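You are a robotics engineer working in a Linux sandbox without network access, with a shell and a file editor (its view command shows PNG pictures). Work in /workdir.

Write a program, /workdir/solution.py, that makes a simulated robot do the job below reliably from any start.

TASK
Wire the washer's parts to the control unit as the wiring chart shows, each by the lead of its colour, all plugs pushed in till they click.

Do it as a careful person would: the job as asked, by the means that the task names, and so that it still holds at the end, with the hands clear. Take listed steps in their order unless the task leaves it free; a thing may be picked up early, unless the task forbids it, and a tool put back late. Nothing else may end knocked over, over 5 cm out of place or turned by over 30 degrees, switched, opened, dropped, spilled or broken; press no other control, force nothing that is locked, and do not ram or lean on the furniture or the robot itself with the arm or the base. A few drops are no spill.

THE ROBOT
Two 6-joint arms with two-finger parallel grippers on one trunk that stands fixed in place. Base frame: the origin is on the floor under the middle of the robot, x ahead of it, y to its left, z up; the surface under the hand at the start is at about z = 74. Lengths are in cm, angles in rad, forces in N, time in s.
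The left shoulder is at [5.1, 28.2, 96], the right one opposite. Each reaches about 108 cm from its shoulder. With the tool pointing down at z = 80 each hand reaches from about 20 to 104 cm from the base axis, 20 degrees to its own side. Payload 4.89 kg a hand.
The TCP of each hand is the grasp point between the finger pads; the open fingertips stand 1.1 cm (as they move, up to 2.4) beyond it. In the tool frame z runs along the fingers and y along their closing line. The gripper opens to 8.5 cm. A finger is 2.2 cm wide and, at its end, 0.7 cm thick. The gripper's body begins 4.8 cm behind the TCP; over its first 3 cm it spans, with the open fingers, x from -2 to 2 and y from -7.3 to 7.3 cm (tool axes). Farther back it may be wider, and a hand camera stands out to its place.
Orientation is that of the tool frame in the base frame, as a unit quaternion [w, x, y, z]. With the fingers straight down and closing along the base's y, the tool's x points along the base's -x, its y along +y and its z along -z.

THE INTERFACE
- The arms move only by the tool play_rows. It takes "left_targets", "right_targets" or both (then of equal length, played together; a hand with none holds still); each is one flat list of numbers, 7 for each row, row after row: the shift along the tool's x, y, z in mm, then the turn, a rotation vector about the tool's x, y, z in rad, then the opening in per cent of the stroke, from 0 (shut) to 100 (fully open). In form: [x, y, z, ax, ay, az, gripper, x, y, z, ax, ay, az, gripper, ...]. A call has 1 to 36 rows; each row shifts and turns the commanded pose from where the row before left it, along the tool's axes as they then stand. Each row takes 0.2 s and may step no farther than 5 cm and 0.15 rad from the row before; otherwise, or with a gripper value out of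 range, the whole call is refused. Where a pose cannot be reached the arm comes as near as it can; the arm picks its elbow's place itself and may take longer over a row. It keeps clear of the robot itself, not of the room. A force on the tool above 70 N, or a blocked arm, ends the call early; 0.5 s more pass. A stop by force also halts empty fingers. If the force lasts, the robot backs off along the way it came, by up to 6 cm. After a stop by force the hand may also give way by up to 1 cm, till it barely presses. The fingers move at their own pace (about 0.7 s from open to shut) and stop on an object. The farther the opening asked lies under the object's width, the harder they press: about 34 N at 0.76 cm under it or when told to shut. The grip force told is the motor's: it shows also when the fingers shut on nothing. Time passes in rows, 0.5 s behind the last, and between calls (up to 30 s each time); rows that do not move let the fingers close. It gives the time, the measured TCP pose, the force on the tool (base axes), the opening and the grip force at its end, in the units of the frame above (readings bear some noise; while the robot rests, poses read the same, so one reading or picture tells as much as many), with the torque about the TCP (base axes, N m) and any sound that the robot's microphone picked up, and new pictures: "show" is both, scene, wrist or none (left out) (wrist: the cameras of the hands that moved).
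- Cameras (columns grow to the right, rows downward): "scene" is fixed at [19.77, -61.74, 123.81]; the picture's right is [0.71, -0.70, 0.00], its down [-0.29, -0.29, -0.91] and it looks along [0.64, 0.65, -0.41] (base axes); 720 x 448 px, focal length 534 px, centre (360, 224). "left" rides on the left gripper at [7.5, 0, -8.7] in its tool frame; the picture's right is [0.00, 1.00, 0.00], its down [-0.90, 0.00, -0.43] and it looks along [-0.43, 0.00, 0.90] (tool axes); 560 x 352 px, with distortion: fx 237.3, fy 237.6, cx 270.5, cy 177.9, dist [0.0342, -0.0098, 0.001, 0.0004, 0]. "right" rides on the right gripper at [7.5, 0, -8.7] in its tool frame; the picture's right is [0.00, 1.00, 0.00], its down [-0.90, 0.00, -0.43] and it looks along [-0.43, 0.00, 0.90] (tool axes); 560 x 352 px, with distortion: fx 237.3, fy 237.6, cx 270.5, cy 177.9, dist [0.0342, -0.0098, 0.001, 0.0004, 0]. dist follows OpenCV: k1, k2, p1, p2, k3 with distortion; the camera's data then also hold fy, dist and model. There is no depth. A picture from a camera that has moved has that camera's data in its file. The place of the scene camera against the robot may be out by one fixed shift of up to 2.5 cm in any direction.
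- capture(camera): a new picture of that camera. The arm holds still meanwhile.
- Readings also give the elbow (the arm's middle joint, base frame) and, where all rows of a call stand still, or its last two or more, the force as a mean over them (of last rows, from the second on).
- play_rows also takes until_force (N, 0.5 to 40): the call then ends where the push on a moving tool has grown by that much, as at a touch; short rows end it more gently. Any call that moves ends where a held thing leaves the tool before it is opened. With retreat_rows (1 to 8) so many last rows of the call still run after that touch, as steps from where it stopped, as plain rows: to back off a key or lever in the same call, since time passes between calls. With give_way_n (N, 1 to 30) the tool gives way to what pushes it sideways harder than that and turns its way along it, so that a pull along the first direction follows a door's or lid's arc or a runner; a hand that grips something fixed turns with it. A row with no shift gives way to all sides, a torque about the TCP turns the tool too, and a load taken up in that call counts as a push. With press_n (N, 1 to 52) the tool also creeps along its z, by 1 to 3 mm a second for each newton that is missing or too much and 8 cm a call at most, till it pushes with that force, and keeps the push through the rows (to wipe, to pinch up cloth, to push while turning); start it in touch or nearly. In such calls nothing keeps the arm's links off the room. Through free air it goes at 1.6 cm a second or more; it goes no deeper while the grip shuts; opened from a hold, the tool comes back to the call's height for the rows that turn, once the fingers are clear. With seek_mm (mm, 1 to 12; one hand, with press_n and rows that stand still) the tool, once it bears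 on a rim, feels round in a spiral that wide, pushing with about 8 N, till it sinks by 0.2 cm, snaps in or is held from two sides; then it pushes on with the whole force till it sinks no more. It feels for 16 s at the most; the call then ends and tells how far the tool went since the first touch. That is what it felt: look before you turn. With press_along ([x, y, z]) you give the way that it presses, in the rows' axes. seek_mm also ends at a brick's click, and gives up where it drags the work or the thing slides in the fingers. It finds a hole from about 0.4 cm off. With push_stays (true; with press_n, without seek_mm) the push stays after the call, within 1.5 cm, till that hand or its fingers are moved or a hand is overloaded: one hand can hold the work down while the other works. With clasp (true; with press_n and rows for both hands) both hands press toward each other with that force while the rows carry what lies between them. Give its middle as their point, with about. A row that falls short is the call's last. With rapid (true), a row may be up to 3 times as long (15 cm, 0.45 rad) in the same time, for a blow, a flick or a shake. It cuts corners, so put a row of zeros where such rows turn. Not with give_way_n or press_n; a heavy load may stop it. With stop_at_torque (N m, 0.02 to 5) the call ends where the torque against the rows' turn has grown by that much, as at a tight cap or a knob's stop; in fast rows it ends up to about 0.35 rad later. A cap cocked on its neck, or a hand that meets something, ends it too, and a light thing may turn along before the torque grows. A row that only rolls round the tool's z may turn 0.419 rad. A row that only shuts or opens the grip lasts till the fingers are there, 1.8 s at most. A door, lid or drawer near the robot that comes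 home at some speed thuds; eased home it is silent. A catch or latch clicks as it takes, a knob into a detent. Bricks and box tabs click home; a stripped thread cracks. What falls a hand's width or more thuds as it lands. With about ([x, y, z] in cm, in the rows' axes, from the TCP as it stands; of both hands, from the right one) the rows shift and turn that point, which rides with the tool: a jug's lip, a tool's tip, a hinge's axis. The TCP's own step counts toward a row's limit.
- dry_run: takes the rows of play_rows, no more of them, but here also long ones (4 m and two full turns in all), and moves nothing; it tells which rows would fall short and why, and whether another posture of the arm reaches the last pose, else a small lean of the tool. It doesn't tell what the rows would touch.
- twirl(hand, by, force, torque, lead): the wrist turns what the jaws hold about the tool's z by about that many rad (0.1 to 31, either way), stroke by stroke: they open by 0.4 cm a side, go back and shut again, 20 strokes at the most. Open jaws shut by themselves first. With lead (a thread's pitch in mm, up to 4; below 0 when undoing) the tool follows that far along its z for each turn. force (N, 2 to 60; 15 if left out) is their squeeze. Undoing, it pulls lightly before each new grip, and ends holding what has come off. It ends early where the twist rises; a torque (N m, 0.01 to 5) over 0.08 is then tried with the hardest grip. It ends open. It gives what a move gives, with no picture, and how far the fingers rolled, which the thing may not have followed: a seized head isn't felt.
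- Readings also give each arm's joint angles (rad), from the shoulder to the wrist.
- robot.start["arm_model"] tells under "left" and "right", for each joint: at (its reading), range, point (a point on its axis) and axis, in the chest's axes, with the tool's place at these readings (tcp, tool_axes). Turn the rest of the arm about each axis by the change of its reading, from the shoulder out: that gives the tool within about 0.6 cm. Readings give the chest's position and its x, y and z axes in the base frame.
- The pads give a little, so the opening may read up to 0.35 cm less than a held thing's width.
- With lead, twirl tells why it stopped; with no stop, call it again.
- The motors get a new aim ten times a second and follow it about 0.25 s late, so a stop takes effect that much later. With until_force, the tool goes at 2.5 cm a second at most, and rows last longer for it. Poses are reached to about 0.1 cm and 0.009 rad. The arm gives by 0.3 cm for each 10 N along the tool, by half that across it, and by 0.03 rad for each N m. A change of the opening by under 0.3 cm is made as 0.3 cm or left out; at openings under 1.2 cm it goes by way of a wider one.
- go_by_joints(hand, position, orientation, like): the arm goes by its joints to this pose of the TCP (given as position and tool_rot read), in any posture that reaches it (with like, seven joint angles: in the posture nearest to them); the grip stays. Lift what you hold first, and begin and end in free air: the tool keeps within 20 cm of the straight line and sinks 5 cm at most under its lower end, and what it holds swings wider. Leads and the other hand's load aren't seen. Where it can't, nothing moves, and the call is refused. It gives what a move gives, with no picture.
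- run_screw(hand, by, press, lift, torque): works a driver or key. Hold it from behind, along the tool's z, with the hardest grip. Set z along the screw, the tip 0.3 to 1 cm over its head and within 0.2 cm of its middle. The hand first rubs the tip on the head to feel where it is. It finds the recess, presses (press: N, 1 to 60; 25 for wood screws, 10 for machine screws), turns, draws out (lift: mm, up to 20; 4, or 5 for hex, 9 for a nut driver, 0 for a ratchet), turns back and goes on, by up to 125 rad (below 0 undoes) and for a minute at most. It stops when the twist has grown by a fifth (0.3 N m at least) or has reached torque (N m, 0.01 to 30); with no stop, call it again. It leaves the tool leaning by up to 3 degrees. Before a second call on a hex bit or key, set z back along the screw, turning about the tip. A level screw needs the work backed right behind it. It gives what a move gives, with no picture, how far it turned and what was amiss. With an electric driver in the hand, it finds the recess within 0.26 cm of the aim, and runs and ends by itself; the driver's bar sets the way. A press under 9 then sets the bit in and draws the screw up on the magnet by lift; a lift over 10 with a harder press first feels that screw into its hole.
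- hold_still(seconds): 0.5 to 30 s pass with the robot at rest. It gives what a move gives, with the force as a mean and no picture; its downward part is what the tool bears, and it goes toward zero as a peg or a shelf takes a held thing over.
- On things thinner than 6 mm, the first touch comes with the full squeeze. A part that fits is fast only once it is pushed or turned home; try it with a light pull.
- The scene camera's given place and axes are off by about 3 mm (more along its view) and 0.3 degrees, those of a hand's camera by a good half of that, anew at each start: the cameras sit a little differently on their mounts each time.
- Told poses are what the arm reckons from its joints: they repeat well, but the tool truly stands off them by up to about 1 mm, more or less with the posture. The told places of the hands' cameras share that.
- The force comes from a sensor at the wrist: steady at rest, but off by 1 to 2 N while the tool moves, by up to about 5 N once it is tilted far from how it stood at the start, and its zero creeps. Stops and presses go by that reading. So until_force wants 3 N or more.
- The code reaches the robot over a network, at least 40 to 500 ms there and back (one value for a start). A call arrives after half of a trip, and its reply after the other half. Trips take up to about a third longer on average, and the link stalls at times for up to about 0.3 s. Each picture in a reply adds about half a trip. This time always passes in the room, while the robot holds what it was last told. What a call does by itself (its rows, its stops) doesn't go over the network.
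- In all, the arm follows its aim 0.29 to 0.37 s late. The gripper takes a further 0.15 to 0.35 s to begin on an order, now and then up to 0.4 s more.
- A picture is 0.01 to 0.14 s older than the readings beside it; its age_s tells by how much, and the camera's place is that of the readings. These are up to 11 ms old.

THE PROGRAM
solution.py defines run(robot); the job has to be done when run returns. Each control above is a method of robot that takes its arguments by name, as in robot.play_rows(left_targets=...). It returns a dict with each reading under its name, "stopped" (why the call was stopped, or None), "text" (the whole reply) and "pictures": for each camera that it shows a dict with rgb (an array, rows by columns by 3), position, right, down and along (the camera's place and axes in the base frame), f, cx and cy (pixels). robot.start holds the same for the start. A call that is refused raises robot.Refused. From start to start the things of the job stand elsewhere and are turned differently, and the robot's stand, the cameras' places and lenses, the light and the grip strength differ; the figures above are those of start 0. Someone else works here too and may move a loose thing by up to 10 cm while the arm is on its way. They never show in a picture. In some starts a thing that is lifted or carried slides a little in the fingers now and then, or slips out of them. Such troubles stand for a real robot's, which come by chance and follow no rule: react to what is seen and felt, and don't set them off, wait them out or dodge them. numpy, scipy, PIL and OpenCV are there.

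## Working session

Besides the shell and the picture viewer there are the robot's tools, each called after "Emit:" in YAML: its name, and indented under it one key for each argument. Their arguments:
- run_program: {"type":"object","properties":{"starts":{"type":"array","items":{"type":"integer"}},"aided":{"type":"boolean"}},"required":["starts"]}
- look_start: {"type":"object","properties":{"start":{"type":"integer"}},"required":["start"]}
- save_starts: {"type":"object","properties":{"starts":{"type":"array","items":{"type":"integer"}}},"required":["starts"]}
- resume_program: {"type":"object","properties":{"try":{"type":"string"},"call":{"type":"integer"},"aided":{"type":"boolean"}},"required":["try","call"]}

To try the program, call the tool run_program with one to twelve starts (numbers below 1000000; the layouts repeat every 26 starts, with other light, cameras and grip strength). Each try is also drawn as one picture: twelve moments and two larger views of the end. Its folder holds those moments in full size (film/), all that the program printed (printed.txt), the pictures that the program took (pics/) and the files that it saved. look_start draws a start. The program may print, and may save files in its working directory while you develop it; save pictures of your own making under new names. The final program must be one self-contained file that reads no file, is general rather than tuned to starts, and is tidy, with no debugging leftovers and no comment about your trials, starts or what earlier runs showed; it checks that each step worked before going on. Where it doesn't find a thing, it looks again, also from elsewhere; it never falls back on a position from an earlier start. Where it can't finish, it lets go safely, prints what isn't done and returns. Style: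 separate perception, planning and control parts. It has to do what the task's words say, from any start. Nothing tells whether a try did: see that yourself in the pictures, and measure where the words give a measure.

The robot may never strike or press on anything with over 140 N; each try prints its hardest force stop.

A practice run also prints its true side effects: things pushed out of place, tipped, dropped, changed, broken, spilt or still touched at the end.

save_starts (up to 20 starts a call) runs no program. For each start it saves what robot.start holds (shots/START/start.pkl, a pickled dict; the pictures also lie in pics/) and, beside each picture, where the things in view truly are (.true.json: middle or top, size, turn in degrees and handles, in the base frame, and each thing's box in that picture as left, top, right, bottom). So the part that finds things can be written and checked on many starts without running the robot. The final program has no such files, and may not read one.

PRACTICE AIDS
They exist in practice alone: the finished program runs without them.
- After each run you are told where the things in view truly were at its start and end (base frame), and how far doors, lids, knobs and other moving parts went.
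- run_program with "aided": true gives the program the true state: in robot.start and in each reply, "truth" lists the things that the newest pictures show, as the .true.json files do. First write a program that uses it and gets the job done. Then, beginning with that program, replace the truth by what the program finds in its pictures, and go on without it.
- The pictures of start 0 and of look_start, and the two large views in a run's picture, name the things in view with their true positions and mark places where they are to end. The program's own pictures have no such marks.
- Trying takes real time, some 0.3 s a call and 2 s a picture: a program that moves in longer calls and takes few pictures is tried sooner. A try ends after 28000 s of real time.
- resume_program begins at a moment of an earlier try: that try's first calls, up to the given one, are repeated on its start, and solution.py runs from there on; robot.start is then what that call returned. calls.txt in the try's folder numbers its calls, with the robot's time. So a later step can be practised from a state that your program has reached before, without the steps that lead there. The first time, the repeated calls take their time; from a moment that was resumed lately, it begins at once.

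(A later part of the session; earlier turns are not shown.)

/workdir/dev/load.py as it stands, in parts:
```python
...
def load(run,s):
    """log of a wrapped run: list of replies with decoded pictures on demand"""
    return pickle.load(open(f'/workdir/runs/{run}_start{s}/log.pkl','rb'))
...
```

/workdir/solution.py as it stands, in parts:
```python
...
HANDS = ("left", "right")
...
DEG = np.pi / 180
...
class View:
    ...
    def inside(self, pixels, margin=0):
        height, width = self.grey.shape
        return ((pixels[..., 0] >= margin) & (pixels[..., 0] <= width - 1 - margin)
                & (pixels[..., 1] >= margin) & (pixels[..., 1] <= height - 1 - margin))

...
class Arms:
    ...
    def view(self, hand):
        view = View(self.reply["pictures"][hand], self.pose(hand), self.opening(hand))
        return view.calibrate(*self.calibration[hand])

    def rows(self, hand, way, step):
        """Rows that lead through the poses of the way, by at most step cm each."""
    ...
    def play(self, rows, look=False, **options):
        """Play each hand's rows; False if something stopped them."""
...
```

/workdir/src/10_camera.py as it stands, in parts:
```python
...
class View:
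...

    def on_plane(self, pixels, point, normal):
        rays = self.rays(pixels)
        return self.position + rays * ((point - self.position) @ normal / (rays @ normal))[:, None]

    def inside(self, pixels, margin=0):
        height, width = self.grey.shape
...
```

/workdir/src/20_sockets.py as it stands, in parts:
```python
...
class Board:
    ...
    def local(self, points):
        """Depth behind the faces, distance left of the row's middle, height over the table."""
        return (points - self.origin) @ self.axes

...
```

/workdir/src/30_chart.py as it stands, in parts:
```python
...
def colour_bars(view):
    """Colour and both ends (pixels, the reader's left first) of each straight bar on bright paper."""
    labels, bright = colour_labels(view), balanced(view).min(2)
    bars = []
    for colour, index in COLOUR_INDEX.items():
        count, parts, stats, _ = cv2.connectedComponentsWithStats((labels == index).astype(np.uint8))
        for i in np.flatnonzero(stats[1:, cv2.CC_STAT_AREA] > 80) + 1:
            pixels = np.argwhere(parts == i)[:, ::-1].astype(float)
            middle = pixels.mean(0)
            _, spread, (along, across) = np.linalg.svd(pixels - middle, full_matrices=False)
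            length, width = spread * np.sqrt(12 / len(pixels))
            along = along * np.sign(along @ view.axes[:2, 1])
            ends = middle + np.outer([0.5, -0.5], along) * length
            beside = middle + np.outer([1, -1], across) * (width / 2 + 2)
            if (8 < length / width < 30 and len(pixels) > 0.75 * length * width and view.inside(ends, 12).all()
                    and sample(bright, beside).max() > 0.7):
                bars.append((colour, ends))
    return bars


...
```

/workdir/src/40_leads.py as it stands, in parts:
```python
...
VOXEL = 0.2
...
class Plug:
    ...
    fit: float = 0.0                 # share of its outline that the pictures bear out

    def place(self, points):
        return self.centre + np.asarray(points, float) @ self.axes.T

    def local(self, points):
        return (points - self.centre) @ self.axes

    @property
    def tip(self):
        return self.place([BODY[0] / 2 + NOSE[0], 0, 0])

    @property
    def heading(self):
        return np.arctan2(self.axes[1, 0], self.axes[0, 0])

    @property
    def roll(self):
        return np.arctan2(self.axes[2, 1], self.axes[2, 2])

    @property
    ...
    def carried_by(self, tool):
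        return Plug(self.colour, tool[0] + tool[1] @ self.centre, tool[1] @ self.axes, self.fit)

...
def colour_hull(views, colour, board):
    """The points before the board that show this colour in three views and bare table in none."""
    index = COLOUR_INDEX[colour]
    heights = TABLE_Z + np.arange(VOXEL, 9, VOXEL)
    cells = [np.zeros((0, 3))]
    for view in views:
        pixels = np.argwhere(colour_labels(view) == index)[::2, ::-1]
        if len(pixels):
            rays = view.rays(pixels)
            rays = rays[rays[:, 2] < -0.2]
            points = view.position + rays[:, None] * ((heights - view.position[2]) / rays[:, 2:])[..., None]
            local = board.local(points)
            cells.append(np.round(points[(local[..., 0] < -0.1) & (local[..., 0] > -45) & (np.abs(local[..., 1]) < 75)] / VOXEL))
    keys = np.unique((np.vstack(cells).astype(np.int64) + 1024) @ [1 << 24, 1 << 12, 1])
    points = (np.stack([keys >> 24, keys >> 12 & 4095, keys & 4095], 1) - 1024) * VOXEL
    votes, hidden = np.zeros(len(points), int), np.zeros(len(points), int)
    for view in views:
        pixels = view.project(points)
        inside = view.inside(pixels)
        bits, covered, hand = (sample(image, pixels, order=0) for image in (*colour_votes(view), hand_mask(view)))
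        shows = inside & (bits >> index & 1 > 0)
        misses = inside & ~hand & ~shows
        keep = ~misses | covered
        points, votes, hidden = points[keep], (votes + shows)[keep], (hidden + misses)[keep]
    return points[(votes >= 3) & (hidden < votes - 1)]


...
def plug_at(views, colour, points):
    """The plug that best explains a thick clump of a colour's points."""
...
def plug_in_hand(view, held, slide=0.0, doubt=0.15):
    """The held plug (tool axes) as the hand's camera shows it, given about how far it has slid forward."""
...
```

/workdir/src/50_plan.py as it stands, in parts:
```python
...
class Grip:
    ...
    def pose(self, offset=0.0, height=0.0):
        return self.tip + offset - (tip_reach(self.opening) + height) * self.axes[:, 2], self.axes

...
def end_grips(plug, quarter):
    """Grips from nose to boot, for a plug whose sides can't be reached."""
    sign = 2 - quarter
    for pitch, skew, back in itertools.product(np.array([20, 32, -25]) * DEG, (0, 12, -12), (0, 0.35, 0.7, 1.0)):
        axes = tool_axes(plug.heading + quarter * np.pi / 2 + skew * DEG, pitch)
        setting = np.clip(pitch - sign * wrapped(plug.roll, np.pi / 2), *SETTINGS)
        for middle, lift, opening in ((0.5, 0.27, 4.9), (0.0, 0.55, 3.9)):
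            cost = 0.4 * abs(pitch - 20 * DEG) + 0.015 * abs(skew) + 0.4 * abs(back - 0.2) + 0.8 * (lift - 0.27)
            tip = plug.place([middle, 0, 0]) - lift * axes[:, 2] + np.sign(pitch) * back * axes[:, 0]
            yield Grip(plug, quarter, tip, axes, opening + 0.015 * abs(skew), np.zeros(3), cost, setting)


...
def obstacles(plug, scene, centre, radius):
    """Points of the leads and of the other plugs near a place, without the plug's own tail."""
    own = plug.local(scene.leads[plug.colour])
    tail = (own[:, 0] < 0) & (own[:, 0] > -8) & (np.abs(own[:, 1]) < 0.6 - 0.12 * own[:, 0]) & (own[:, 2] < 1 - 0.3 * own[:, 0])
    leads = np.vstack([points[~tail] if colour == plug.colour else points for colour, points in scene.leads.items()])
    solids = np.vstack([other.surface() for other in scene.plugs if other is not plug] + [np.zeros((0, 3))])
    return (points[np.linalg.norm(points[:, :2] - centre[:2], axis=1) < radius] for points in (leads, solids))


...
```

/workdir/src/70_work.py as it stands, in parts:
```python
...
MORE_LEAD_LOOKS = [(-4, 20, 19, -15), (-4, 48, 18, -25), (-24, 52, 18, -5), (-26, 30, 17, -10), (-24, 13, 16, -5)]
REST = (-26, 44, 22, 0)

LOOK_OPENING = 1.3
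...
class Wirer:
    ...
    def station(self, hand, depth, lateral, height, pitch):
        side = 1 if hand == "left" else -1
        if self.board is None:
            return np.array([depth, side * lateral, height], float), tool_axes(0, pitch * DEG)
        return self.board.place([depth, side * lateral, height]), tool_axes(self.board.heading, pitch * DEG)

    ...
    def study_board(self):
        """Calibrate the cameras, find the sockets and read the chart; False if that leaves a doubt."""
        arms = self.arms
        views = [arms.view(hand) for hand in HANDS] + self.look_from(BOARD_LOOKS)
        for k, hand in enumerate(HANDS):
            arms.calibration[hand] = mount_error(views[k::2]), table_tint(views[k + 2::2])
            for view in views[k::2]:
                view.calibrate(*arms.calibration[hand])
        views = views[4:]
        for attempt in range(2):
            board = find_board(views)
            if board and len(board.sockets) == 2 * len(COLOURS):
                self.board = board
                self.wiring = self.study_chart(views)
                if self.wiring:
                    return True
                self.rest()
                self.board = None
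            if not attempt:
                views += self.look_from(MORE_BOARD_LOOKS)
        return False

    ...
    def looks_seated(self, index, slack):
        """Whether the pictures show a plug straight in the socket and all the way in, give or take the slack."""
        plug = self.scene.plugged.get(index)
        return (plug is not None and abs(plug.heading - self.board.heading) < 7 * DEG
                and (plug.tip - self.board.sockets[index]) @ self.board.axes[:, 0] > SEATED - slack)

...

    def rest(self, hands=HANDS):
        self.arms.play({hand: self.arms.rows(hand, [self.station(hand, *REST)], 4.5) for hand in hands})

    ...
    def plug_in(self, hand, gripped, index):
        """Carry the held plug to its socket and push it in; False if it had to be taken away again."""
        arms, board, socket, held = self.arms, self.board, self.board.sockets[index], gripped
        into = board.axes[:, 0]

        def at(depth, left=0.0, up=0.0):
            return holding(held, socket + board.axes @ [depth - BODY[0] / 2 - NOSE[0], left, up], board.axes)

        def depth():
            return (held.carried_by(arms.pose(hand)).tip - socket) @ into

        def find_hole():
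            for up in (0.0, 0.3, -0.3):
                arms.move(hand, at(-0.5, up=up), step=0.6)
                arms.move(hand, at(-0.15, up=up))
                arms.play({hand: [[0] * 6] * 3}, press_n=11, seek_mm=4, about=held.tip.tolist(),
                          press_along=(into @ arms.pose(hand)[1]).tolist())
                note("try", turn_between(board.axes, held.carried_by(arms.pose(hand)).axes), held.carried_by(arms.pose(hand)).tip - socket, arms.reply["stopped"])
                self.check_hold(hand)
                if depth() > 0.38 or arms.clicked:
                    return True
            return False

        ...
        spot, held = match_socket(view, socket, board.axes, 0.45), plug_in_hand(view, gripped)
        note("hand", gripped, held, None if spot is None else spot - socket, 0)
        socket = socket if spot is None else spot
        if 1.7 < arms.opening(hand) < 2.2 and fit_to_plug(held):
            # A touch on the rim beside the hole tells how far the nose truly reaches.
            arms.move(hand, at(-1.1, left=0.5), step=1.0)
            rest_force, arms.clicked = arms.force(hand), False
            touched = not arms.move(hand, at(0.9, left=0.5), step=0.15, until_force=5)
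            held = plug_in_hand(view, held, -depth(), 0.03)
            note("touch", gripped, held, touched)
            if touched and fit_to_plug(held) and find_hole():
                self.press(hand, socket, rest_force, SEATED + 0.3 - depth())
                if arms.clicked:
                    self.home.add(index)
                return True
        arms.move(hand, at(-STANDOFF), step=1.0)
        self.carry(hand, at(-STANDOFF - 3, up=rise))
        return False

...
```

View /workdir/view/a.png

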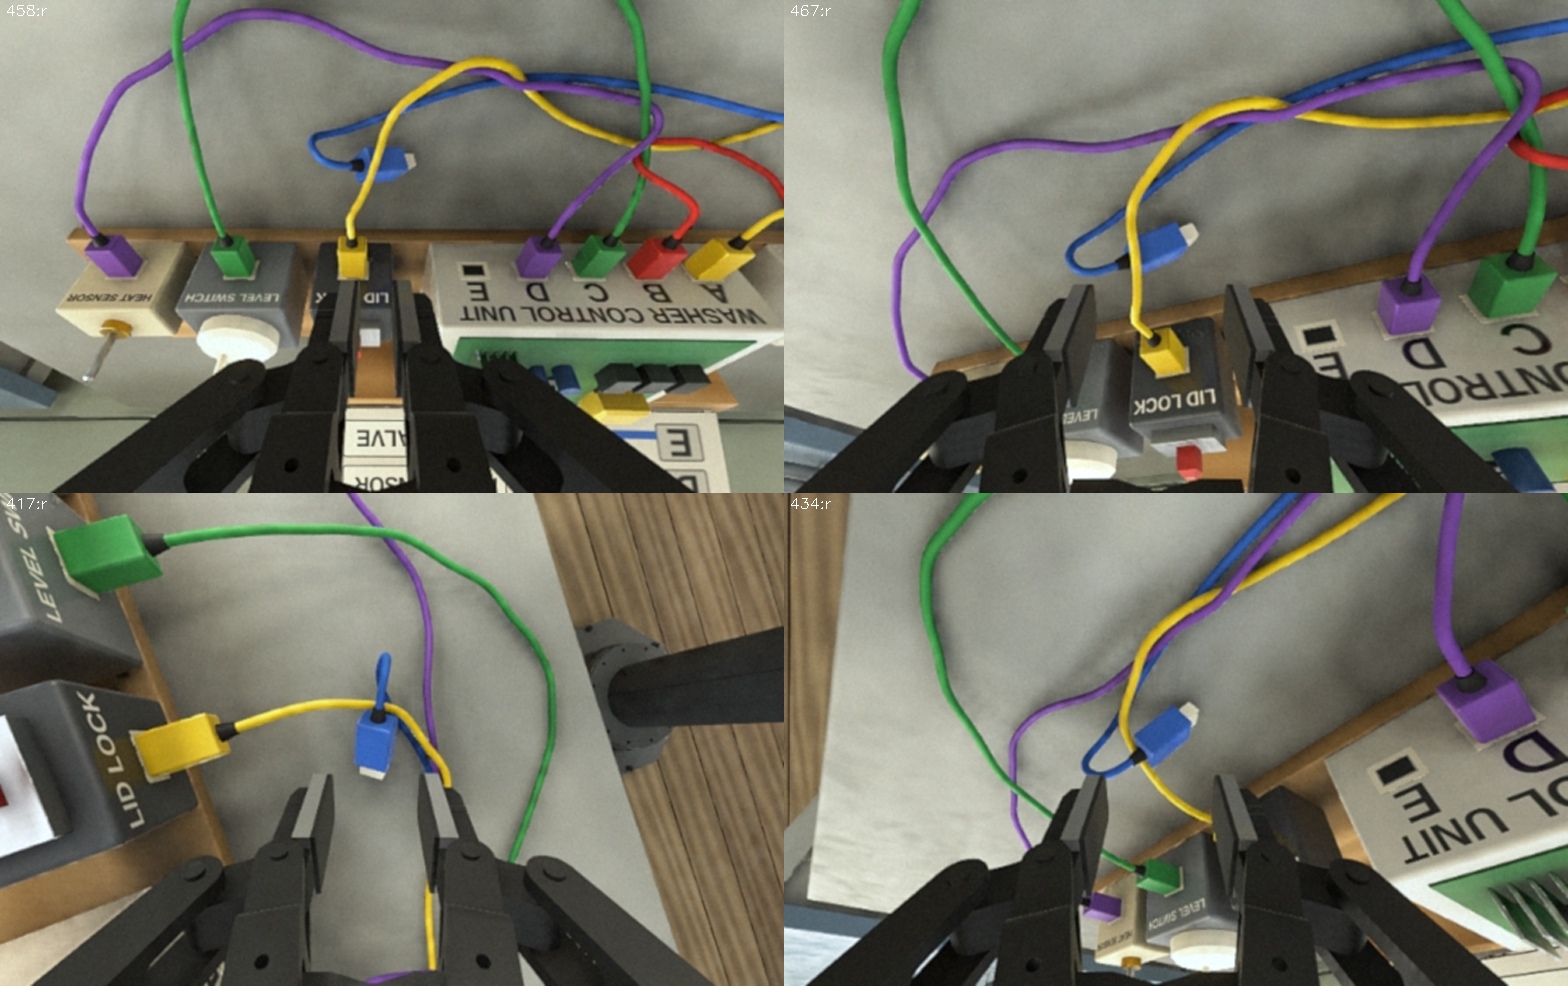

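```bash
cd /workdir; python3 - <<'E'
def sub(p,*pairs):
    s=open(p).read()
    for a,b in pairs:
        assert s.count(a)==1,(p,a,s.count(a))
        s=s.replace(a,b)
    open(p,'w').write(s)
sub('src/50_plan.py',
('''            cost = 0.4 * abs(pitch - 20 * DEG) + 0.015 * abs(skew) + 0.4 * abs(back - 0.2) + 0.8 * (lift - 0.27)
''','''            cost = (0.4 * abs(pitch - 20 * DEG) + 0.015 * abs(skew) + 0.4 * abs(back - 0.2) + 0.8 * (lift - 0.27)
                    + 5.0 * max(abs(plug.axes[2, 0]) - 0.3, 0))
'''))
sub('src/70_work.py',
('''        def depth():
            return (held.carried_by(arms.pose(hand)).tip - socket) @ into
''','''        def nose():
            return (held.carried_by(arms.pose(hand)).tip - socket) @ board.axes
'''),
('''        into = board.axes[:, 0]

        def at(depth, left''','''
        def at(depth, left'''),
('press_along=(into @ arms.pose(hand)[1]).tolist())','press_along=(board.axes[:, 0] @ arms.pose(hand)[1]).tolist())'),
('if depth() > 0.38 or arms.clicked:','if arms.clicked or (nose()[0] > 0.38 and np.linalg.norm(nose()[1:]) < 0.55):'),
('plug_in_hand(view, held, -depth(), 0.03)','plug_in_hand(view, held, -nose()[0], 0.03)'),
('SEATED + 0.3 - depth())','SEATED + 0.3 - nose()[0])'),
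('REST = (-26, 44, 22, 0)\n','REST, CLEAR = (-26, 44, 22, 0), (-24, 32, 38, 0)\n'),
('''    def rest(self, hands=HANDS):
        self.arms.play({hand: self.arms.rows(hand, [self.station(hand, *REST)], 4.5) for hand in hands})''',
'''    def rest(self, hands=HANDS, place=REST):
        self.arms.play({hand: self.arms.rows(hand, [self.station(hand, *place)], 4.5) for hand in hands})'''),
('''                break
        self.rest()
        return [index''','''                break
        self.rest(place=CLEAR)
        return [index'''))
sub('src/10_camera.py',('''    def on_plane(self, pixels, point, normal):
        rays = self.rays(pixels)
        return self.position + rays * ((point - self.position) @ normal / (rays @ normal))[:, None]

''',''))
sub('src/40_leads.py',('''    @property
    def on_side(self):
        return bool(abs(self.roll) > 45 * DEG)

''',''))
E
grep -ln "on_side\|on_plane" dev/*.py | tr '\n' ' '; dev/build.sh; awk 'length>120{print FILENAME": "NR": "$0}' solution.py
```

```text
dev/t18.py dev/t30.py 1631 solution.py
solution.py: 242:         count, labels, stats, middles = cv2.connectedComponentsWithStats((grey < level * top).astype(np.uint8), connectivity=4)
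solution.py: 245:             if not (20 <= area <= 900 and 1.0 < w / h < 4.5 and view.inside(np.array([[x, y], [x + w, y + h]]), 4).all()):
solution.py: 576:             cells.append(np.round(points[(local[..., 0] < -0.1) & (local[..., 0] > -45) & (np.abs(local[..., 1]) < 75)] / VOXEL))
solution.py: 751:         plug = plug_at(views, colour, seeds[(crowd > 0.6 * crowd.max()) & (np.linalg.norm(seeds - middle, axis=1) < 2.6)])
solution.py: 925:     depth = np.minimum(np.minimum(half - np.abs(local[..., 0]), height), openings[:, None] / 2 + outer - np.abs(local[..., 1]))
solution.py: 946:     tail = (own[:, 0] < 0) & (own[:, 0] > -8) & (np.abs(own[:, 1]) < 0.6 - 0.12 * own[:, 0]) & (own[:, 2] < 1 - 0.3 * own[:, 0])
solution.py: 1015:     travel = 0.03 * np.linalg.norm(spots - plug.centre, axis=1) + 0.06 * np.clip(-15 - board.local(spots)[:, 0], 0, None)
solution.py: 1062:         yield from min(orders, key=lambda order: sum(np.sum((plug.centre - board.sockets[i]) ** 2) for plug, i in order))
solution.py: 1087:     """For a lead that runs from a socket over the table's front edge: its plug, where it leaves, which way to draw it."""
solution.py: 1597:             halfway = [index for index in self.scene.plugged if index not in self.home and self.tries["push", index] < 3]
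solution.py: 1598:             shallow = [index for index in self.home if not self.looks_seated(index, 0.1) and not self.tries["push", index]]
```

```bash
cd /workdir; python3 - <<'E'
def sub(p,*pairs):
    s=open(p).read()
    for a,b in pairs:
        assert s.count(a)==1,(p,a,s.count(a))
        s=s.replace(a,b)
    open(p,'w').write(s)
sub('src/20_sockets.py',
('''        count, labels, stats, middles = cv2.connectedComponentsWithStats((grey < level * top).astype(np.uint8), connectivity=4)
''','''        dark = (grey < level * top).astype(np.uint8)
        count, labels, stats, middles = cv2.connectedComponentsWithStats(dark, connectivity=4)
'''),
('''            if not (20 <= area <= 900 and 1.0 < w / h < 4.5 and view.inside(np.array([[x, y], [x + w, y + h]]), 4).all()):
''','''            bounds = np.array([[x, y], [x + w, y + h]])
            if not (20 <= area <= 900 and 1.0 < w / h < 4.5 and view.inside(bounds, 4).all()):
'''))
sub('src/40_leads.py',
('''            local = board.local(points)
            cells.append(np.round(points[(local[..., 0] < -0.1) & (local[..., 0] > -45) & (np.abs(local[..., 1]) < 75)] / VOXEL))
''','''            depth, lateral, _ = np.moveaxis(board.local(points), -1, 0)
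            cells.append(np.round(points[(depth < -0.1) & (depth > -45) & (np.abs(lateral) < 75)] / VOXEL))
'''),
('''        plug = plug_at(views, colour, seeds[(crowd > 0.6 * crowd.max()) & (np.linalg.norm(seeds - middle, axis=1) < 2.6)])
''','''        clump = seeds[(crowd > 0.6 * crowd.max()) & (np.linalg.norm(seeds - middle, axis=1) < 2.6)]
        plug = plug_at(views, colour, clump)
'''))
sub('src/50_plan.py',
('''    depth = np.minimum(np.minimum(half - np.abs(local[..., 0]), height), openings[:, None] / 2 + outer - np.abs(local[..., 1]))
''','''    wide = openings[:, None] / 2 + outer
    depth = np.minimum(np.minimum(half - np.abs(local[..., 0]), wide - np.abs(local[..., 1])), height)
'''),
('''    own = plug.local(scene.leads[plug.colour])
    tail = (own[:, 0] < 0) & (own[:, 0] > -8) & (np.abs(own[:, 1]) < 0.6 - 0.12 * own[:, 0]) & (own[:, 2] < 1 - 0.3 * own[:, 0])
''','''    ahead, beside, above = plug.local(scene.leads[plug.colour]).T
    tail = (ahead < 0) & (ahead > -8) & (np.abs(beside) < 0.6 - 0.12 * ahead) & (above < 1 - 0.3 * ahead)
'''),
('''    travel = 0.03 * np.linalg.norm(spots - plug.centre, axis=1) + 0.06 * np.clip(-15 - board.local(spots)[:, 0], 0, None)
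''','''    travel = (0.03 * np.linalg.norm(spots - plug.centre, axis=1)
              + 0.06 * np.clip(-15 - board.local(spots)[:, 0], 0, None))
'''),
('''        yield from min(orders, key=lambda order: sum(np.sum((plug.centre - board.sockets[i]) ** 2) for plug, i in order))
''','''        yield from min(orders, key=lambda order: np.sum([(plug.centre - board.sockets[i]) ** 2 for plug, i in order]))
'''),
('''"""For a lead that runs from a socket over the table's front edge: its plug, where it leaves, which way to draw it."""''',
'''"""For a lead that runs from a socket over the table's edge: its plug, where it leaves, which way to draw it."""'''))
sub('src/70_work.py',
('''            halfway = [index for index in self.scene.plugged if index not in self.home and self.tries["push", index] < 3]
            shallow = [index for index in self.home if not self.looks_seated(index, 0.1) and not self.tries["push", index]]
''','''            halfway = [i for i in self.scene.plugged if i not in self.home and self.tries["push", i] < 3]
            shallow = [i for i in self.home if not self.looks_seated(i, 0.1) and not self.tries["push", i]]
'''))
E
dev/build.sh; awk 'length>120{print FILENAME": "NR": "$0}' solution.py; grep -n "note\|print(" solution.py; python3 - <<'E'
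import ast,re
s=open('/workdir/solution.py').read()
t=ast.parse(s)
# unused locals / undefined names
import builtins,symtable
top={n for n in symtable.symtable(s,'x','exec').get_identifiers()}
for f in ast.walk(t):
    if isinstance(f,ast.FunctionDef):
        st={n.id for n in ast.walk(f) if isinstance(n,ast.Name) and isinstance(n.ctx,ast.Store)}|{a.arg for a in f.args.args}
        ld={n.id for n in ast.walk(f) if isinstance(n,ast.Name) and isinstance(n.ctx,ast.Load)}
        u=st-ld-{'_','self'}
        if u: print('unused',f.name,u)
def walk(tb):
    for c in tb.get_children():
        for y in c.get_symbols():
            if y.is_global() and y.get_name() not in top and not hasattr(builtins,y.get_name()): print('undefined',c.get_name(),y.get_name())
        walk(c)
walk(symtable.symtable(s,'x','exec'))
print(re.findall(r'\n{4,}',s))
E
(time python3 dev/t37.py 026) 2>&1 | cut -c1-200 | tail -20
```

```text
1636 solution.py
1537:            print(f"{plug.colour} plug: {setback}")
1562:            print(f"{plug.colour} lead: {setback}")
1587:            print(f"{grip.plug.colour} plug: {setback}")
1628:        print("Not done: the sockets or the wiring chart could not be made out. Nothing was touched.")
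1634:                print(f"Not done: the {colour} lead is not plugged into {name}.")
1636:        print("Done: all plugs are home.")
unused colour_bars {'count'}
unused lettering {'count'}
[]
026:103:464 was shift 6 2.44 now tow 6 2.74 blu(78.3 -15.6 75.9) h68 r26 p-31 f0.72 at (75.7 -15.0 74.2) pull (-11.4 -21.1 0.0)

real	1m13.480s
user	2m8.100s
sys	0m12.777s
```

```bash
cd /workdir; sed -i 's/count, parts, stats, _ = cv2.connectedComponentsWithStats/_, parts, stats, _ = cv2.connectedComponentsWithStats/' src/30_chart.py; grep -n "count" src/30_chart.py | head -4; dev/build.sh; cp -r src src_v8; cp solution.py final_v8.py; md5sum solution.py
```

```text
99:    count = len(rows)
100:    if len(board.sockets) != 2 * count:
103:    first = np.argmin(place[:count + 1] - place[count - 1:])
104:    ports = list(range(first, first + count))
1636 solution.py
dc11e1530c705c0b10c435e096cc764e  solution.py
```

Emit:
run_program:
  starts: [131,132,133,134,136,139,141,143,145,148,149,151]

```text
start 131: the program ran to its end; ended at 985 s after 404 calls; force stops 0; side effects: none; picture: runs/027_start131/film.png
truly, at the start (base frame, cm): red lead middle [68.5, -0.5, 74.3]; red plug middle [67.3, 27.5, 74.8], turned 2.0 degrees; red plug middle [69.7, -28.6, 74.8], turned -178.0 degrees; blue lead middle [79.1, -1.7, 74.4]; blue plug middle [73.1, 25.7, 74.8], turned 12.0 degrees; blue plug middle [84.8, -29.1, 74.8], turned -171.0 degrees; yellow lead middle [79.8, -6.7, 74.3]; yellow plug middle [84.5, 20.7, 74.8], turned -5.0 degrees; yellow plug middle [76.5, -34.0, 74.8], turned -177.0 degrees; green lead middle [64.4, -15.7, 74.3]; green plug middle [64.0, 12.4, 74.8], turned 1.0 degrees; green plug middle [64.7, -43.8, 74.8], turned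 -179.0 degrees; purple lead middle [72.8, -16.8, 74.3]; purple plug middle [73.1, 11.3, 74.8], turned 0.0 degrees; purple plug middle [72.6, -44.9, 74.8], turned 180.0 degrees
truly, at the end (base frame, cm): red lead middle [74.9, 2.5, 76.6]; red plug middle [85.0, 22.0, 78.5], turned -89.0 degrees; red plug middle [85.0, -5.9, 78.5], turned -88.0 degrees; blue lead middle [72.4, -6.4, 75.7]; blue plug middle [85.0, 9.5, 78.5], turned -90.0 degrees; blue plug middle [85.0, -18.4, 78.5], turned -90.0 degrees; yellow lead middle [72.5, -12.1, 75.6]; yellow plug middle [85.0, -1.6, 78.5], turned -90.0 degrees; yellow plug middle [85.0, -27.5, 78.5], turned -90.0 degrees; green lead middle [74.3, -21.6, 76.2]; green plug middle [85.0, -10.0, 78.5], turned -91.0 degrees; green plug middle [85.0, -36.0, 78.5], turned -90.0 degrees; purple lead middle [74.8, -24.4, 76.5]; purple plug middle [85.0, -14.2, 78.5], turned -91.0 degrees; purple plug middle [85.0, -44.5, 78.5], turned -91.0 degrees
Done: all plugs are home.

start 132: the program ran to its end; ended at 800 s after 312 calls; force stops 0; side effects: none; picture: runs/027_start132/film.png
truly, at the start (base frame, cm): red lead middle [69.7, 13.6, 74.3]; red plug middle [71.0, 41.7, 74.8], turned -3.0 degrees; red plug middle [69.2, -14.4, 74.8], turned -178.0 degrees; blue lead middle [81.2, 16.9, 74.3]; blue plug middle [84.5, 44.8, 74.8], turned -6.0 degrees; blue plug middle [75.2, -10.5, 74.8], turned 158.0 degrees; yellow lead middle [80.3, -7.3, 74.3]; yellow plug middle [80.4, 20.7, 74.8], turned 2.0 degrees; yellow plug middle [77.9, -35.3, 74.8], turned 174.0 degrees; green lead middle [67.4, 0.3, 74.3]; green plug middle [66.8, 28.4, 74.8], turned 2.0 degrees; green plug middle [68.3,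 -27.7, 74.8], turned -177.0 degrees; purple lead middle [78.5, 6.9, 74.3]; purple plug middle [79.1, 35.0, 74.8], turned -1.0 degrees; purple plug middle [78.2, -21.2, 75.1], turned -178.0 degrees
truly, at the end (base frame, cm): red lead middle [73.3, 19.4, 75.9]; red plug middle [85.0, 37.0, 78.5], turned -90.0 degrees; red plug middle [85.0, 9.2, 78.5], turned -89.0 degrees; blue lead middle [76.5, 13.0, 75.8]; blue plug middle [85.0, 24.5, 78.5], turned -91.0 degrees; blue plug middle [85.0, -3.4, 78.5], turned -90.0 degrees; yellow lead middle [79.0, -4.1, 75.7]; yellow plug middle [85.0, 13.4, 78.5], turned -91.0 degrees; yellow plug middle [85.0, -12.5, 78.5], turned -90.0 degrees; green lead middle [72.0, -5.0, 75.8]; green plug middle [85.0, 5.0, 78.5], turned -91.0 degrees; green plug middle [85.0, -21.0, 78.5], turned -91.0 degrees; purple lead middle [76.4, -9.0, 76.2]; purple plug middle [85.0, 0.8, 78.5], turned -91.0 degrees; purple plug middle [85.0, -29.5, 78.5], turned 89.0 degrees
Done: all plugs are home.

start 133: the program ran to its end; ended at 912 s after 372 calls; force stops 0; side effects: none; picture: runs/027_start133/film.png
truly, at the start (base frame, cm): red lead middle [81.8, 2.2, 74.4]; red plug middle [80.2, 30.2, 74.8], turned 3.0 degrees; red plug middle [83.9, -25.8, 74.8], turned -179.0 degrees; blue lead middle [77.9, -5.8, 74.3]; blue plug middle [77.7, 22.3, 74.8], turned 0.0 degrees; blue plug middle [78.1, -33.9, 74.8], turned -180.0 degrees; yellow lead middle [82.9, -19.9, 74.3]; yellow plug middle [84.5, 8.1, 74.8], turned -3.0 degrees; yellow plug middle [81.5, -47.9, 74.8], turned 177.0 degrees; green lead middle [66.5, -3.4, 74.4]; green plug middle [67.1, 24.0, 74.8], turned 13.0 degrees; green plug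 middle [64.1, -31.0, 74.8], turned 177.0 degrees; purple lead middle [69.8, -15.4, 74.3]; purple plug middle [63.6, 11.9, 74.8], turned 13.0 degrees; purple plug middle [74.9, -43.0, 74.8], turned -169.0 degrees
truly, at the end (base frame, cm): red lead middle [73.4, 5.1, 75.8]; red plug middle [85.0, 22.0, 78.5], turned -90.0 degrees; red plug middle [85.0, -5.8, 78.5], turned -89.0 degrees; blue lead middle [71.7, -4.8, 75.8]; blue plug middle [85.0, 9.5, 78.5], turned -89.0 degrees; blue plug middle [85.0, -18.4, 78.5], turned -90.0 degrees; yellow lead middle [71.9, -16.7, 75.6]; yellow plug middle [85.0, -1.6, 78.5], turned -90.0 degrees; yellow plug middle [85.0, -27.5, 78.5], turned -90.0 degrees; green lead middle [71.8, -21.6, 75.8]; green plug middle [85.0, -10.0, 78.5], turned -90.0 degrees; green plug middle [85.0, -36.0, 78.5], turned -91.0 degrees; purple lead middle [74.8, -24.9, 76.8]; purple plug middle [85.0, -14.2, 78.5], turned -91.0 degrees; purple plug middle [85.0, -44.5, 78.5], turned -90.0 degrees
Done: all plugs are home.

start 134: the program ran to its end; ended at 1081 s after 430 calls; force stops 0; side effects: none; picture: runs/027_start134/film.png
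truly, at the start (base frame, cm): red lead middle [69.5, 1.7, 74.3]; red plug middle [69.1, 29.8, 74.8], turned 1.0 degrees; red plug middle [69.8, -26.4, 74.8], turned -179.0 degrees; blue lead middle [80.5, -2.8, 74.4]; blue plug middle [81.4, 24.6, 74.8], turned 13.0 degrees; blue plug middle [77.2, -30.4, 74.8], turned 175.0 degrees; yellow lead middle [82.7, -14.6, 74.3]; yellow plug middle [85.0, 13.3, 74.8], turned -2.0 degrees; yellow plug middle [80.2, -42.4, 74.8], turned 175.0 degrees; green lead middle [64.4, -9.5, 74.3]; green plug middle [64.3, 18.5, 74.8], turned 0.0 degrees; green plug middle [64.6, -37.7, 74.8], turned -180.0 degrees; purple lead middle [81.0, 0.3, 74.4]; purple plug middle [76.2, 28.0, 74.8], turned 6.0 degrees; purple plug middle [85.0, -27.5, 74.8], turned -179.0 degrees
truly, at the end (base frame, cm): red lead middle [75.8, 7.6, 76.9]; red plug middle [85.0, 27.0, 78.5], turned -90.0 degrees; red plug middle [85.0, -0.8, 78.5], turned -89.0 degrees; blue lead middle [72.0, -0.9, 75.6]; blue plug middle [85.0, 14.5, 78.5], turned -90.0 degrees; blue plug middle [85.0, -13.4, 78.5], turned -89.0 degrees; yellow lead middle [72.4, -12.5, 75.7]; yellow plug middle [85.0, 3.4, 78.5], turned -91.0 degrees; yellow plug middle [85.0, -22.5, 78.5], turned -89.0 degrees; green lead middle [74.4, -23.4, 76.5]; green plug middle [84.9, -5.0, 78.4], turned -88.0 degrees; green plug middle [85.0, -31.0, 78.5], turned -89.0 degrees; purple lead middle [74.4, -20.6, 76.3]; purple plug middle [85.0, -9.2, 78.5], turned -92.0 degrees; purple plug middle [85.0, -39.5, 78.5], turned 89.0 degrees
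blue plug: the plug was held back on its way
purple plug: the plug was held back on its way
Done: all plugs are home.

start 136: the program ran to its end; ended at 812 s after 318 calls; force stops 0; side effects: none; picture: runs/027_start136/film.png
truly, at the start (base frame, cm): red lead middle [71.5, 20.9, 74.4]; red plug middle [73.5, 48.9, 74.8], turned -4.0 degrees; red plug middle [69.7, -7.1, 74.8], turned 176.0 degrees; blue lead middle [72.7, 15.1, 74.4]; blue plug middle [67.4, 42.7, 74.8], turned 11.0 degrees; blue plug middle [78.3, -12.4, 74.8], turned -173.0 degrees; yellow lead middle [81.6, 4.2, 74.3]; yellow plug middle [82.6, 32.2, 74.8], turned -2.0 degrees; yellow plug middle [80.6, -23.9, 74.8], turned 178.0 degrees; green lead middle [72.4, 14.7, 74.4]; green plug middle [74.9, 42.7, 74.8], turned -8.0 degrees; green plug middle [71.7, -13.3, 74.8], turned -180.0 degrees; purple lead middle [75.0, 1.3, 74.3]; purple plug middle [75.0, 29.3, 74.8], turned -2.0 degrees; purple plug middle [75.3, -26.7, 74.8], turned -179.0 degrees
truly, at the end (base frame, cm): red lead middle [72.8, 25.0, 75.9]; red plug middle [85.0, 42.0, 78.5], turned -89.0 degrees; red plug middle [85.0, 14.2, 78.5], turned -89.0 degrees; blue lead middle [71.8, 14.9, 76.0]; blue plug middle [85.0, 29.5, 78.5], turned -90.0 degrees; blue plug middle [85.0, 1.6, 78.5], turned -89.0 degrees; yellow lead middle [75.7, 1.7, 75.7]; yellow plug middle [85.0, 18.4, 78.5], turned -90.0 degrees; yellow plug middle [85.0, -7.5, 78.5], turned -90.0 degrees; green lead middle [73.0, 0.3, 75.9]; green plug middle [85.0, 10.0, 78.5], turned -90.0 degrees; green plug middle [85.0, -16.0, 78.5], turned -91.0 degrees; purple lead middle [74.1, -6.4, 75.7]; purple plug middle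 [85.0, 5.8, 78.5], turned -91.0 degrees; purple plug middle [85.0, -24.5, 78.5], turned -89.0 degrees
Done: all plugs are home.

start 139: the program ran to its end; ended at 906 s after 342 calls; force stops 0; side effects: none; picture: runs/027_start139/film.png
truly, at the start (base frame, cm): red lead middle [67.5, 10.7, 74.4]; red plug middle [65.1, 38.4, 74.8], turned 4.0 degrees; red plug middle [77.3, -14.1, 75.4], turned -138.0 degrees; blue lead middle [79.0, 7.2, 74.4]; blue plug middle [82.1, 35.0, 74.8], turned -6.0 degrees; blue plug middle [76.9, -20.7, 74.8], turned 179.0 degrees; yellow lead middle [78.4, 0.1, 74.3]; yellow plug middle [79.4, 27.8, 74.8], turned -19.0 degrees; yellow plug middle [78.5, -28.0, 74.8], turned 177.0 degrees; green lead middle [68.8, 2.0, 74.3]; green plug middle [67.4, 30.1, 74.8], turned 2.0 degrees; green plug middle [69.2, -26.1, 74.8], turned -178.0 degrees; purple lead middle [73.1, -6.2, 74.3]; purple plug middle [75.4, 21.8, 74.8], turned -5.0 degrees; purple plug middle [70.8, -34.2, 74.8], turned 175.0 degrees
truly, at the end (base frame, cm): red lead middle [74.6, 18.2, 76.0]; red plug middle [85.0, 37.0, 78.5], turned -90.0 degrees; red plug middle [85.0, 9.2, 78.5], turned -89.0 degrees; blue lead middle [74.1, 9.1, 75.8]; blue plug middle [85.0, 24.5, 78.5], turned -92.0 degrees; blue plug middle [85.0, -3.4, 78.5], turned -89.0 degrees; yellow lead middle [76.7, -1.6, 75.6]; yellow plug middle [84.9, 13.5, 78.5], turned -93.0 degrees; yellow plug middle [85.0, -12.5, 78.5], turned -89.0 degrees; green lead middle [72.5, -6.3, 75.7]; green plug middle [85.0, 5.1, 78.5], turned -92.0 degrees; green plug middle [85.0, -21.0, 78.5], turned -91.0 degrees; purple lead middle [74.1, -10.4, 75.8]; purple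 plug middle [85.0, 0.8, 78.5], turned -90.0 degrees; purple plug middle [85.0, -29.5, 78.5], turned -90.0 degrees
Done: all plugs are home.

start 141: the program ran to its end; ended at 1013 s after 373 calls; force stops 0; side effects: none; picture: runs/027_start141/film.png
truly, at the start (base frame, cm): red lead middle [70.8, 2.3, 74.5]; red plug middle [67.6, 29.9, 74.8], turned 17.0 degrees; red plug middle [73.8, -25.4, 75.0], turned -173.0 degrees; blue lead middle [79.2, -1.7, 74.3]; blue plug middle [80.6, 26.4, 74.8], turned -2.0 degrees; blue plug middle [76.8, -29.7, 74.8], turned 175.0 degrees; yellow lead middle [80.8, -18.1, 74.3]; yellow plug middle [83.5, 9.9, 74.8], turned -6.0 degrees; yellow plug middle [78.0, -46.0, 74.8], turned 173.0 degrees; green lead middle [68.5, -6.8, 74.3]; green plug middle [61.6, 19.0, 74.8], turned 35.0 degrees; green plug middle [69.3, -34.4, 74.8], turned -171.0 degrees; purple lead middle [73.5, -15.8, 74.3]; purple plug middle [73.1, 12.3, 74.8], turned 1.0 degrees; purple plug middle [74.0, -43.9, 74.8], turned -179.0 degrees
truly, at the end (base frame, cm): red lead middle [74.5, 8.2, 76.6]; red plug middle [85.0, 27.0, 78.5], turned -89.0 degrees; red plug middle [85.0, -0.8, 78.5], turned -89.0 degrees; blue lead middle [72.1, 0.5, 75.6]; blue plug middle [85.0, 14.5, 78.5], turned -90.0 degrees; blue plug middle [85.0, -13.4, 78.5], turned -90.0 degrees; yellow lead middle [73.2, -11.9, 75.7]; yellow plug middle [85.0, 3.4, 78.5], turned -91.0 degrees; yellow plug middle [85.0, -22.5, 78.5], turned -89.0 degrees; green lead middle [71.5, -16.6, 76.1]; green plug middle [85.0, -5.0, 78.5], turned -90.0 degrees; green plug middle [85.0, -31.0, 78.5], turned -90.0 degrees; purple lead middle [73.9,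 -20.8, 76.1]; purple plug middle [85.0, -9.2, 78.5], turned -92.0 degrees; purple plug middle [85.0, -39.5, 78.5], turned -90.0 degrees
Done: all plugs are home.

start 143: the program ran to its end; ended at 1174 s after 423 calls; force stops 0; side effects: none; picture: runs/027_start143/film.png
truly, at the start (base frame, cm): red lead middle [70.3, 3.0, 74.3]; red plug middle [69.5, 31.1, 74.8], turned 2.0 degrees; red plug middle [71.0, -25.1, 74.8], turned -179.0 degrees; blue lead middle [84.0, 2.2, 74.3]; blue plug middle [83.1, 30.2, 74.8], turned 2.0 degrees; blue plug middle [85.0, -25.9, 74.8], turned -178.0 degrees; yellow lead middle [81.3, -10.1, 74.3]; yellow plug middle [80.6, 17.9, 74.8], turned 2.0 degrees; yellow plug middle [82.1, -38.2, 74.8], turned -178.0 degrees; green lead middle [64.9, 5.9, 74.3]; green plug middle [65.1, 34.0, 74.8], turned 0.0 degrees; green plug middle [64.7, -22.2, 74.8], turned 180.0 degrees; purple lead middle [73.4, -4.7, 74.3]; purple plug middle [74.3, 23.4, 74.8], turned -2.0 degrees; purple plug middle [72.5, -32.7, 74.8], turned 178.0 degrees
truly, at the end (base frame, cm): red lead middle [74.7, 12.7, 76.7]; red plug middle [85.0, 32.0, 78.5], turned -89.0 degrees; red plug middle [85.0, 4.2, 78.5], turned -89.0 degrees; blue lead middle [72.2, 4.5, 75.7]; blue plug middle [85.0, 19.5, 78.5], turned -90.0 degrees; blue plug middle [85.0, -8.4, 78.5], turned -89.0 degrees; yellow lead middle [71.6, -5.8, 75.8]; yellow plug middle [85.0, 8.4, 78.5], turned -90.0 degrees; yellow plug middle [85.0, -17.5, 78.5], turned -89.0 degrees; green lead middle [74.4, -11.4, 76.6]; green plug middle [85.0, 0.0, 78.5], turned -91.0 degrees; green plug middle [85.0, -26.0, 78.5], turned -90.0 degrees; purple lead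 middle [74.9, -14.3, 76.8]; purple plug middle [85.0, -4.2, 78.5], turned -91.0 degrees; purple plug middle [85.0, -34.5, 78.5], turned -91.0 degrees
Done: all plugs are home.

start 145: the program ran to its end; ended at 905 s after 338 calls; force stops 0; side effects: none; picture: runs/027_start145/film.png
truly, at the start (base frame, cm): red lead middle [69.8, 5.2, 74.3]; red plug middle [70.7, 33.3, 74.8], turned 0.0 degrees; red plug middle [65.1, -22.4, 74.8], turned 160.0 degrees; blue lead middle [79.8, 9.7, 74.3]; blue plug middle [83.2, 37.6, 74.8], turned -7.0 degrees; blue plug middle [76.4, -18.2, 74.8], turned 173.0 degrees; yellow lead middle [81.6, -11.6, 74.3]; yellow plug middle [79.8, 16.5, 74.8], turned 4.0 degrees; yellow plug middle [83.3, -39.6, 74.8], turned -176.0 degrees; green lead middle [67.4, -15.6, 74.3]; green plug middle [67.3, 12.4, 74.8], turned 0.0 degrees; green plug middle [67.4, -43.8, 74.8], turned -180.0 degrees; purple lead middle [75.5, -2.2, 74.3]; purple plug middle [79.9, 25.5, 74.8], turned -11.0 degrees; purple plug middle [73.1, -30.2, 74.8], turned 178.0 degrees
truly, at the end (base frame, cm): red lead middle [73.6, 9.6, 76.1]; red plug middle [85.0, 27.0, 78.5], turned -90.0 degrees; red plug middle [85.0, -0.8, 78.5], turned -88.0 degrees; blue lead middle [72.7, 3.0, 75.5]; blue plug middle [85.0, 14.5, 78.5], turned -90.0 degrees; blue plug middle [85.0, -13.4, 78.5], turned -89.0 degrees; yellow lead middle [79.4, -15.0, 75.8]; yellow plug middle [85.0, 3.4, 78.5], turned -89.0 degrees; yellow plug middle [85.0, -22.5, 78.5], turned -89.0 degrees; green lead middle [71.7, -16.2, 75.7]; green plug middle [85.0, -5.0, 78.5], turned -90.0 degrees; green plug middle [85.0, -31.0, 78.5], turned -92.0 degrees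; purple lead middle [75.2, -19.8, 75.8]; purple plug middle [85.0, -9.2, 78.5], turned -92.0 degrees; purple plug middle [84.9, -39.5, 78.4], turned -91.0 degrees
Done: all plugs are home.

start 148: the program ran to its end; ended at 1388 s after 475 calls; force stops 0; side effects: none; picture: runs/027_start148/film.png
truly, at the start (base frame, cm): red lead middle [70.2, 13.2, 74.3]; red plug middle [69.7, 41.3, 74.8], turned 1.0 degrees; red plug middle [70.8, -14.9, 74.8], turned -179.0 degrees; blue lead middle [79.2, 4.8, 74.3]; blue plug middle [82.3, 32.7, 74.8], turned -6.0 degrees; blue plug middle [76.5, -23.1, 74.8], turned 174.0 degrees; yellow lead middle [80.2, 6.2, 74.4]; yellow plug middle [78.0, 34.2, 74.8], turned 5.0 degrees; yellow plug middle [81.3, -21.9, 74.8], turned 179.0 degrees; green lead middle [67.9, 1.3, 74.3]; green plug middle [68.2, 29.4, 74.8], turned -1.0 degrees; green plug middle [67.6, -26.8, 74.8], turned 179.0 degrees; purple lead middle [84.8, -15.1, 74.3]; purple plug middle [85.0, 13.0, 74.8], turned 0.0 degrees; purple plug middle [83.9, -43.3, 74.8], turned 179.0 degrees
truly, at the end (base frame, cm): red lead middle [74.0, 13.7, 76.1]; red plug middle [85.0, 32.0, 78.5], turned -89.0 degrees; red plug middle [85.0, 4.2, 78.5], turned -89.0 degrees; blue lead middle [72.0, 5.4, 75.7]; blue plug middle [85.0, 19.5, 78.5], turned -91.0 degrees; blue plug middle [85.0, -8.4, 78.5], turned -90.0 degrees; yellow lead middle [76.3, -2.8, 75.7]; yellow plug middle [85.0, 8.4, 78.5], turned -90.0 degrees; yellow plug middle [85.0, -17.5, 78.5], turned -90.0 degrees; green lead middle [71.5, -12.0, 75.9]; green plug middle [85.0, 0.0, 78.5], turned -90.0 degrees; green plug middle [85.0, -26.0, 78.5], turned -91.0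 degrees; purple lead middle [77.9, -15.5, 76.6]; purple plug middle [85.0, -4.2, 78.5], turned -91.0 degrees; purple plug middle [85.0, -34.5, 78.5], turned 91.0 degrees
Done: all plugs are home.

start 149: the program ran to its end; ended at 984 s after 346 calls; force stops 0; side effects: none; picture: runs/027_start149/film.png
truly, at the start (base frame, cm): red lead middle [69.9, 11.9, 74.3]; red plug middle [71.0, 40.0, 74.8], turned -2.0 degrees; red plug middle [68.6, -16.2, 74.8], turned 173.0 degrees; blue lead middle [73.3, 2.2, 74.4]; blue plug middle [76.9, 29.9, 74.8], turned -6.0 degrees; blue plug middle [69.0, -25.4, 74.8], turned 172.0 degrees; yellow lead middle [80.4, -1.6, 74.3]; yellow plug middle [81.3, 26.5, 74.8], turned -2.0 degrees; yellow plug middle [79.6, -29.7, 74.8], turned 178.0 degrees; green lead middle [66.0, -6.3, 74.3]; green plug middle [66.4, 21.8, 74.8], turned -1.0 degrees; green plug middle [65.5, -34.4, 74.8], turned 179.0 degrees; purple lead middle [74.4, 3.2, 74.3]; purple plug middle [72.7, 30.8, 74.8], turned -12.0 degrees; purple plug middle [74.4, -24.2, 74.8], turned 161.0 degrees
truly, at the end (base frame, cm): red lead middle [74.0, 13.7, 75.9]; red plug middle [85.0, 32.0, 78.5], turned -90.0 degrees; red plug middle [85.0, 4.2, 78.5], turned -88.0 degrees; blue lead middle [74.4, 0.6, 76.2]; blue plug middle [85.0, 19.5, 78.5], turned -90.0 degrees; blue plug middle [85.0, -8.4, 78.5], turned -88.0 degrees; yellow lead middle [72.6, -7.9, 76.0]; yellow plug middle [85.0, 8.4, 78.5], turned -90.0 degrees; yellow plug middle [85.0, -17.6, 78.5], turned -88.0 degrees; green lead middle [71.6, -12.5, 76.0]; green plug middle [85.0, 0.0, 78.5], turned -90.0 degrees; green plug middle [85.0, -26.0, 78.5],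 turned -91.0 degrees; purple lead middle [75.7, -14.0, 76.5]; purple plug middle [85.0, -4.2, 78.5], turned -91.0 degrees; purple plug middle [85.0, -34.5, 78.5], turned 89.0 degrees
Done: all plugs are home.

start 151: the program ran to its end; ended at 913 s after 354 calls; force stops 0; side effects: none; picture: runs/027_start151/film.png
truly, at the start (base frame, cm): red lead middle [69.2, 8.3, 74.3]; red plug middle [67.5, 36.3, 74.8], turned 3.0 degrees; red plug middle [70.9, -19.7, 74.8], turned -177.0 degrees; blue lead middle [75.4, 15.6, 74.3]; blue plug middle [74.9, 43.7, 74.8], turned 1.0 degrees; blue plug middle [75.9, -12.5, 74.8], turned -179.0 degrees; yellow lead middle [84.3, 0.5, 74.3]; yellow plug middle [84.9, 28.6, 74.8], turned -2.0 degrees; yellow plug middle [83.3, -27.5, 74.8], turned 172.0 degrees; green lead middle [65.8, -3.2, 74.3]; green plug middle [66.5, 24.9, 74.8], turned -2.0 degrees; green plug middle [65.0, -31.3, 74.8], turned 178.0 degrees; purple lead middle [81.4, 10.2, 74.3]; purple plug middle [80.4, 38.3, 74.8], turned 2.0 degrees; purple plug middle [82.1, -17.9, 74.8], turned -180.0 degrees
truly, at the end (base frame, cm): red lead middle [73.3, 19.2, 75.9]; red plug middle [85.0, 37.0, 78.5], turned -88.0 degrees; red plug middle [85.0, 9.2, 78.5], turned -89.0 degrees; blue lead middle [71.7, 10.0, 75.9]; blue plug middle [85.0, 24.5, 78.5], turned -89.0 degrees; blue plug middle [85.0, -3.4, 78.5], turned -90.0 degrees; yellow lead middle [72.4, -2.5, 75.9]; yellow plug middle [85.0, 13.4, 78.5], turned -90.0 degrees; yellow plug middle [85.0, -12.5, 78.5], turned -89.0 degrees; green lead middle [71.4, -8.3, 76.4]; green plug middle [85.0, 5.0, 78.5], turned -90.0 degrees; green plug middle [85.0,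 -21.0, 78.5], turned -89.0 degrees; purple lead middle [76.1, -8.9, 76.5]; purple plug middle [85.0, 0.8, 78.5], turned -91.0 degrees; purple plug middle [85.0, -29.5, 78.5], turned 89.0 degrees
Done: all plugs are home.
```

```bash
cd /workdir; md5sum solution.py; ls runs/027_start134 runs/027_start134/film; for d in runs/027_*; do echo "$d: $(cat $d/printed.txt | tr '\n' '|')"; done; grep -il "thud" runs/027_*/*.txt; python3 - <<'E'
import pickle,glob,collections
c=collections.Counter()
for f in sorted(glob.glob('/workdir/runs/02[46]_*/log.pkl')):
    for l in pickle.load(open(f,'rb')):
        if l.get('heard'): c[str(l['heard'])[:40]]+=1
print(c)
E
```

```text
dc11e1530c705c0b10c435e096cc764e  solution.py
runs/027_start134:
calls.txt
film
film.png
pics
printed.txt
solution.py

runs/027_start134/film:
00_0s.png
01_42s.png
02_84s.png
03_124s.png
04_185s.png
05_240s.png
06_351s.png
07_445s.png
08_615s.png
09_845s.png
10_941s.png
11_1081s.png
runs/027_start131: Done: all plugs are home.|
runs/027_start132: Done: all plugs are home.|
runs/027_start133: Done: all plugs are home.|
runs/027_start134: blue plug: the plug was held back on its way|purple plug: the plug was held back on its way|Done: all plugs are home.|
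runs/027_start136: Done: all plugs are home.|
runs/027_start139: Done: all plugs are home.|
runs/027_start141: Done: all plugs are home.|
runs/027_start143: Done: all plugs are home.|
runs/027_start145: Done: all plugs are home.|
runs/027_start148: Done: all plugs are home.|
runs/027_start149: Done: all plugs are home.|
runs/027_start151: Done: all plugs are home.|
Counter({'snap': 240})
```

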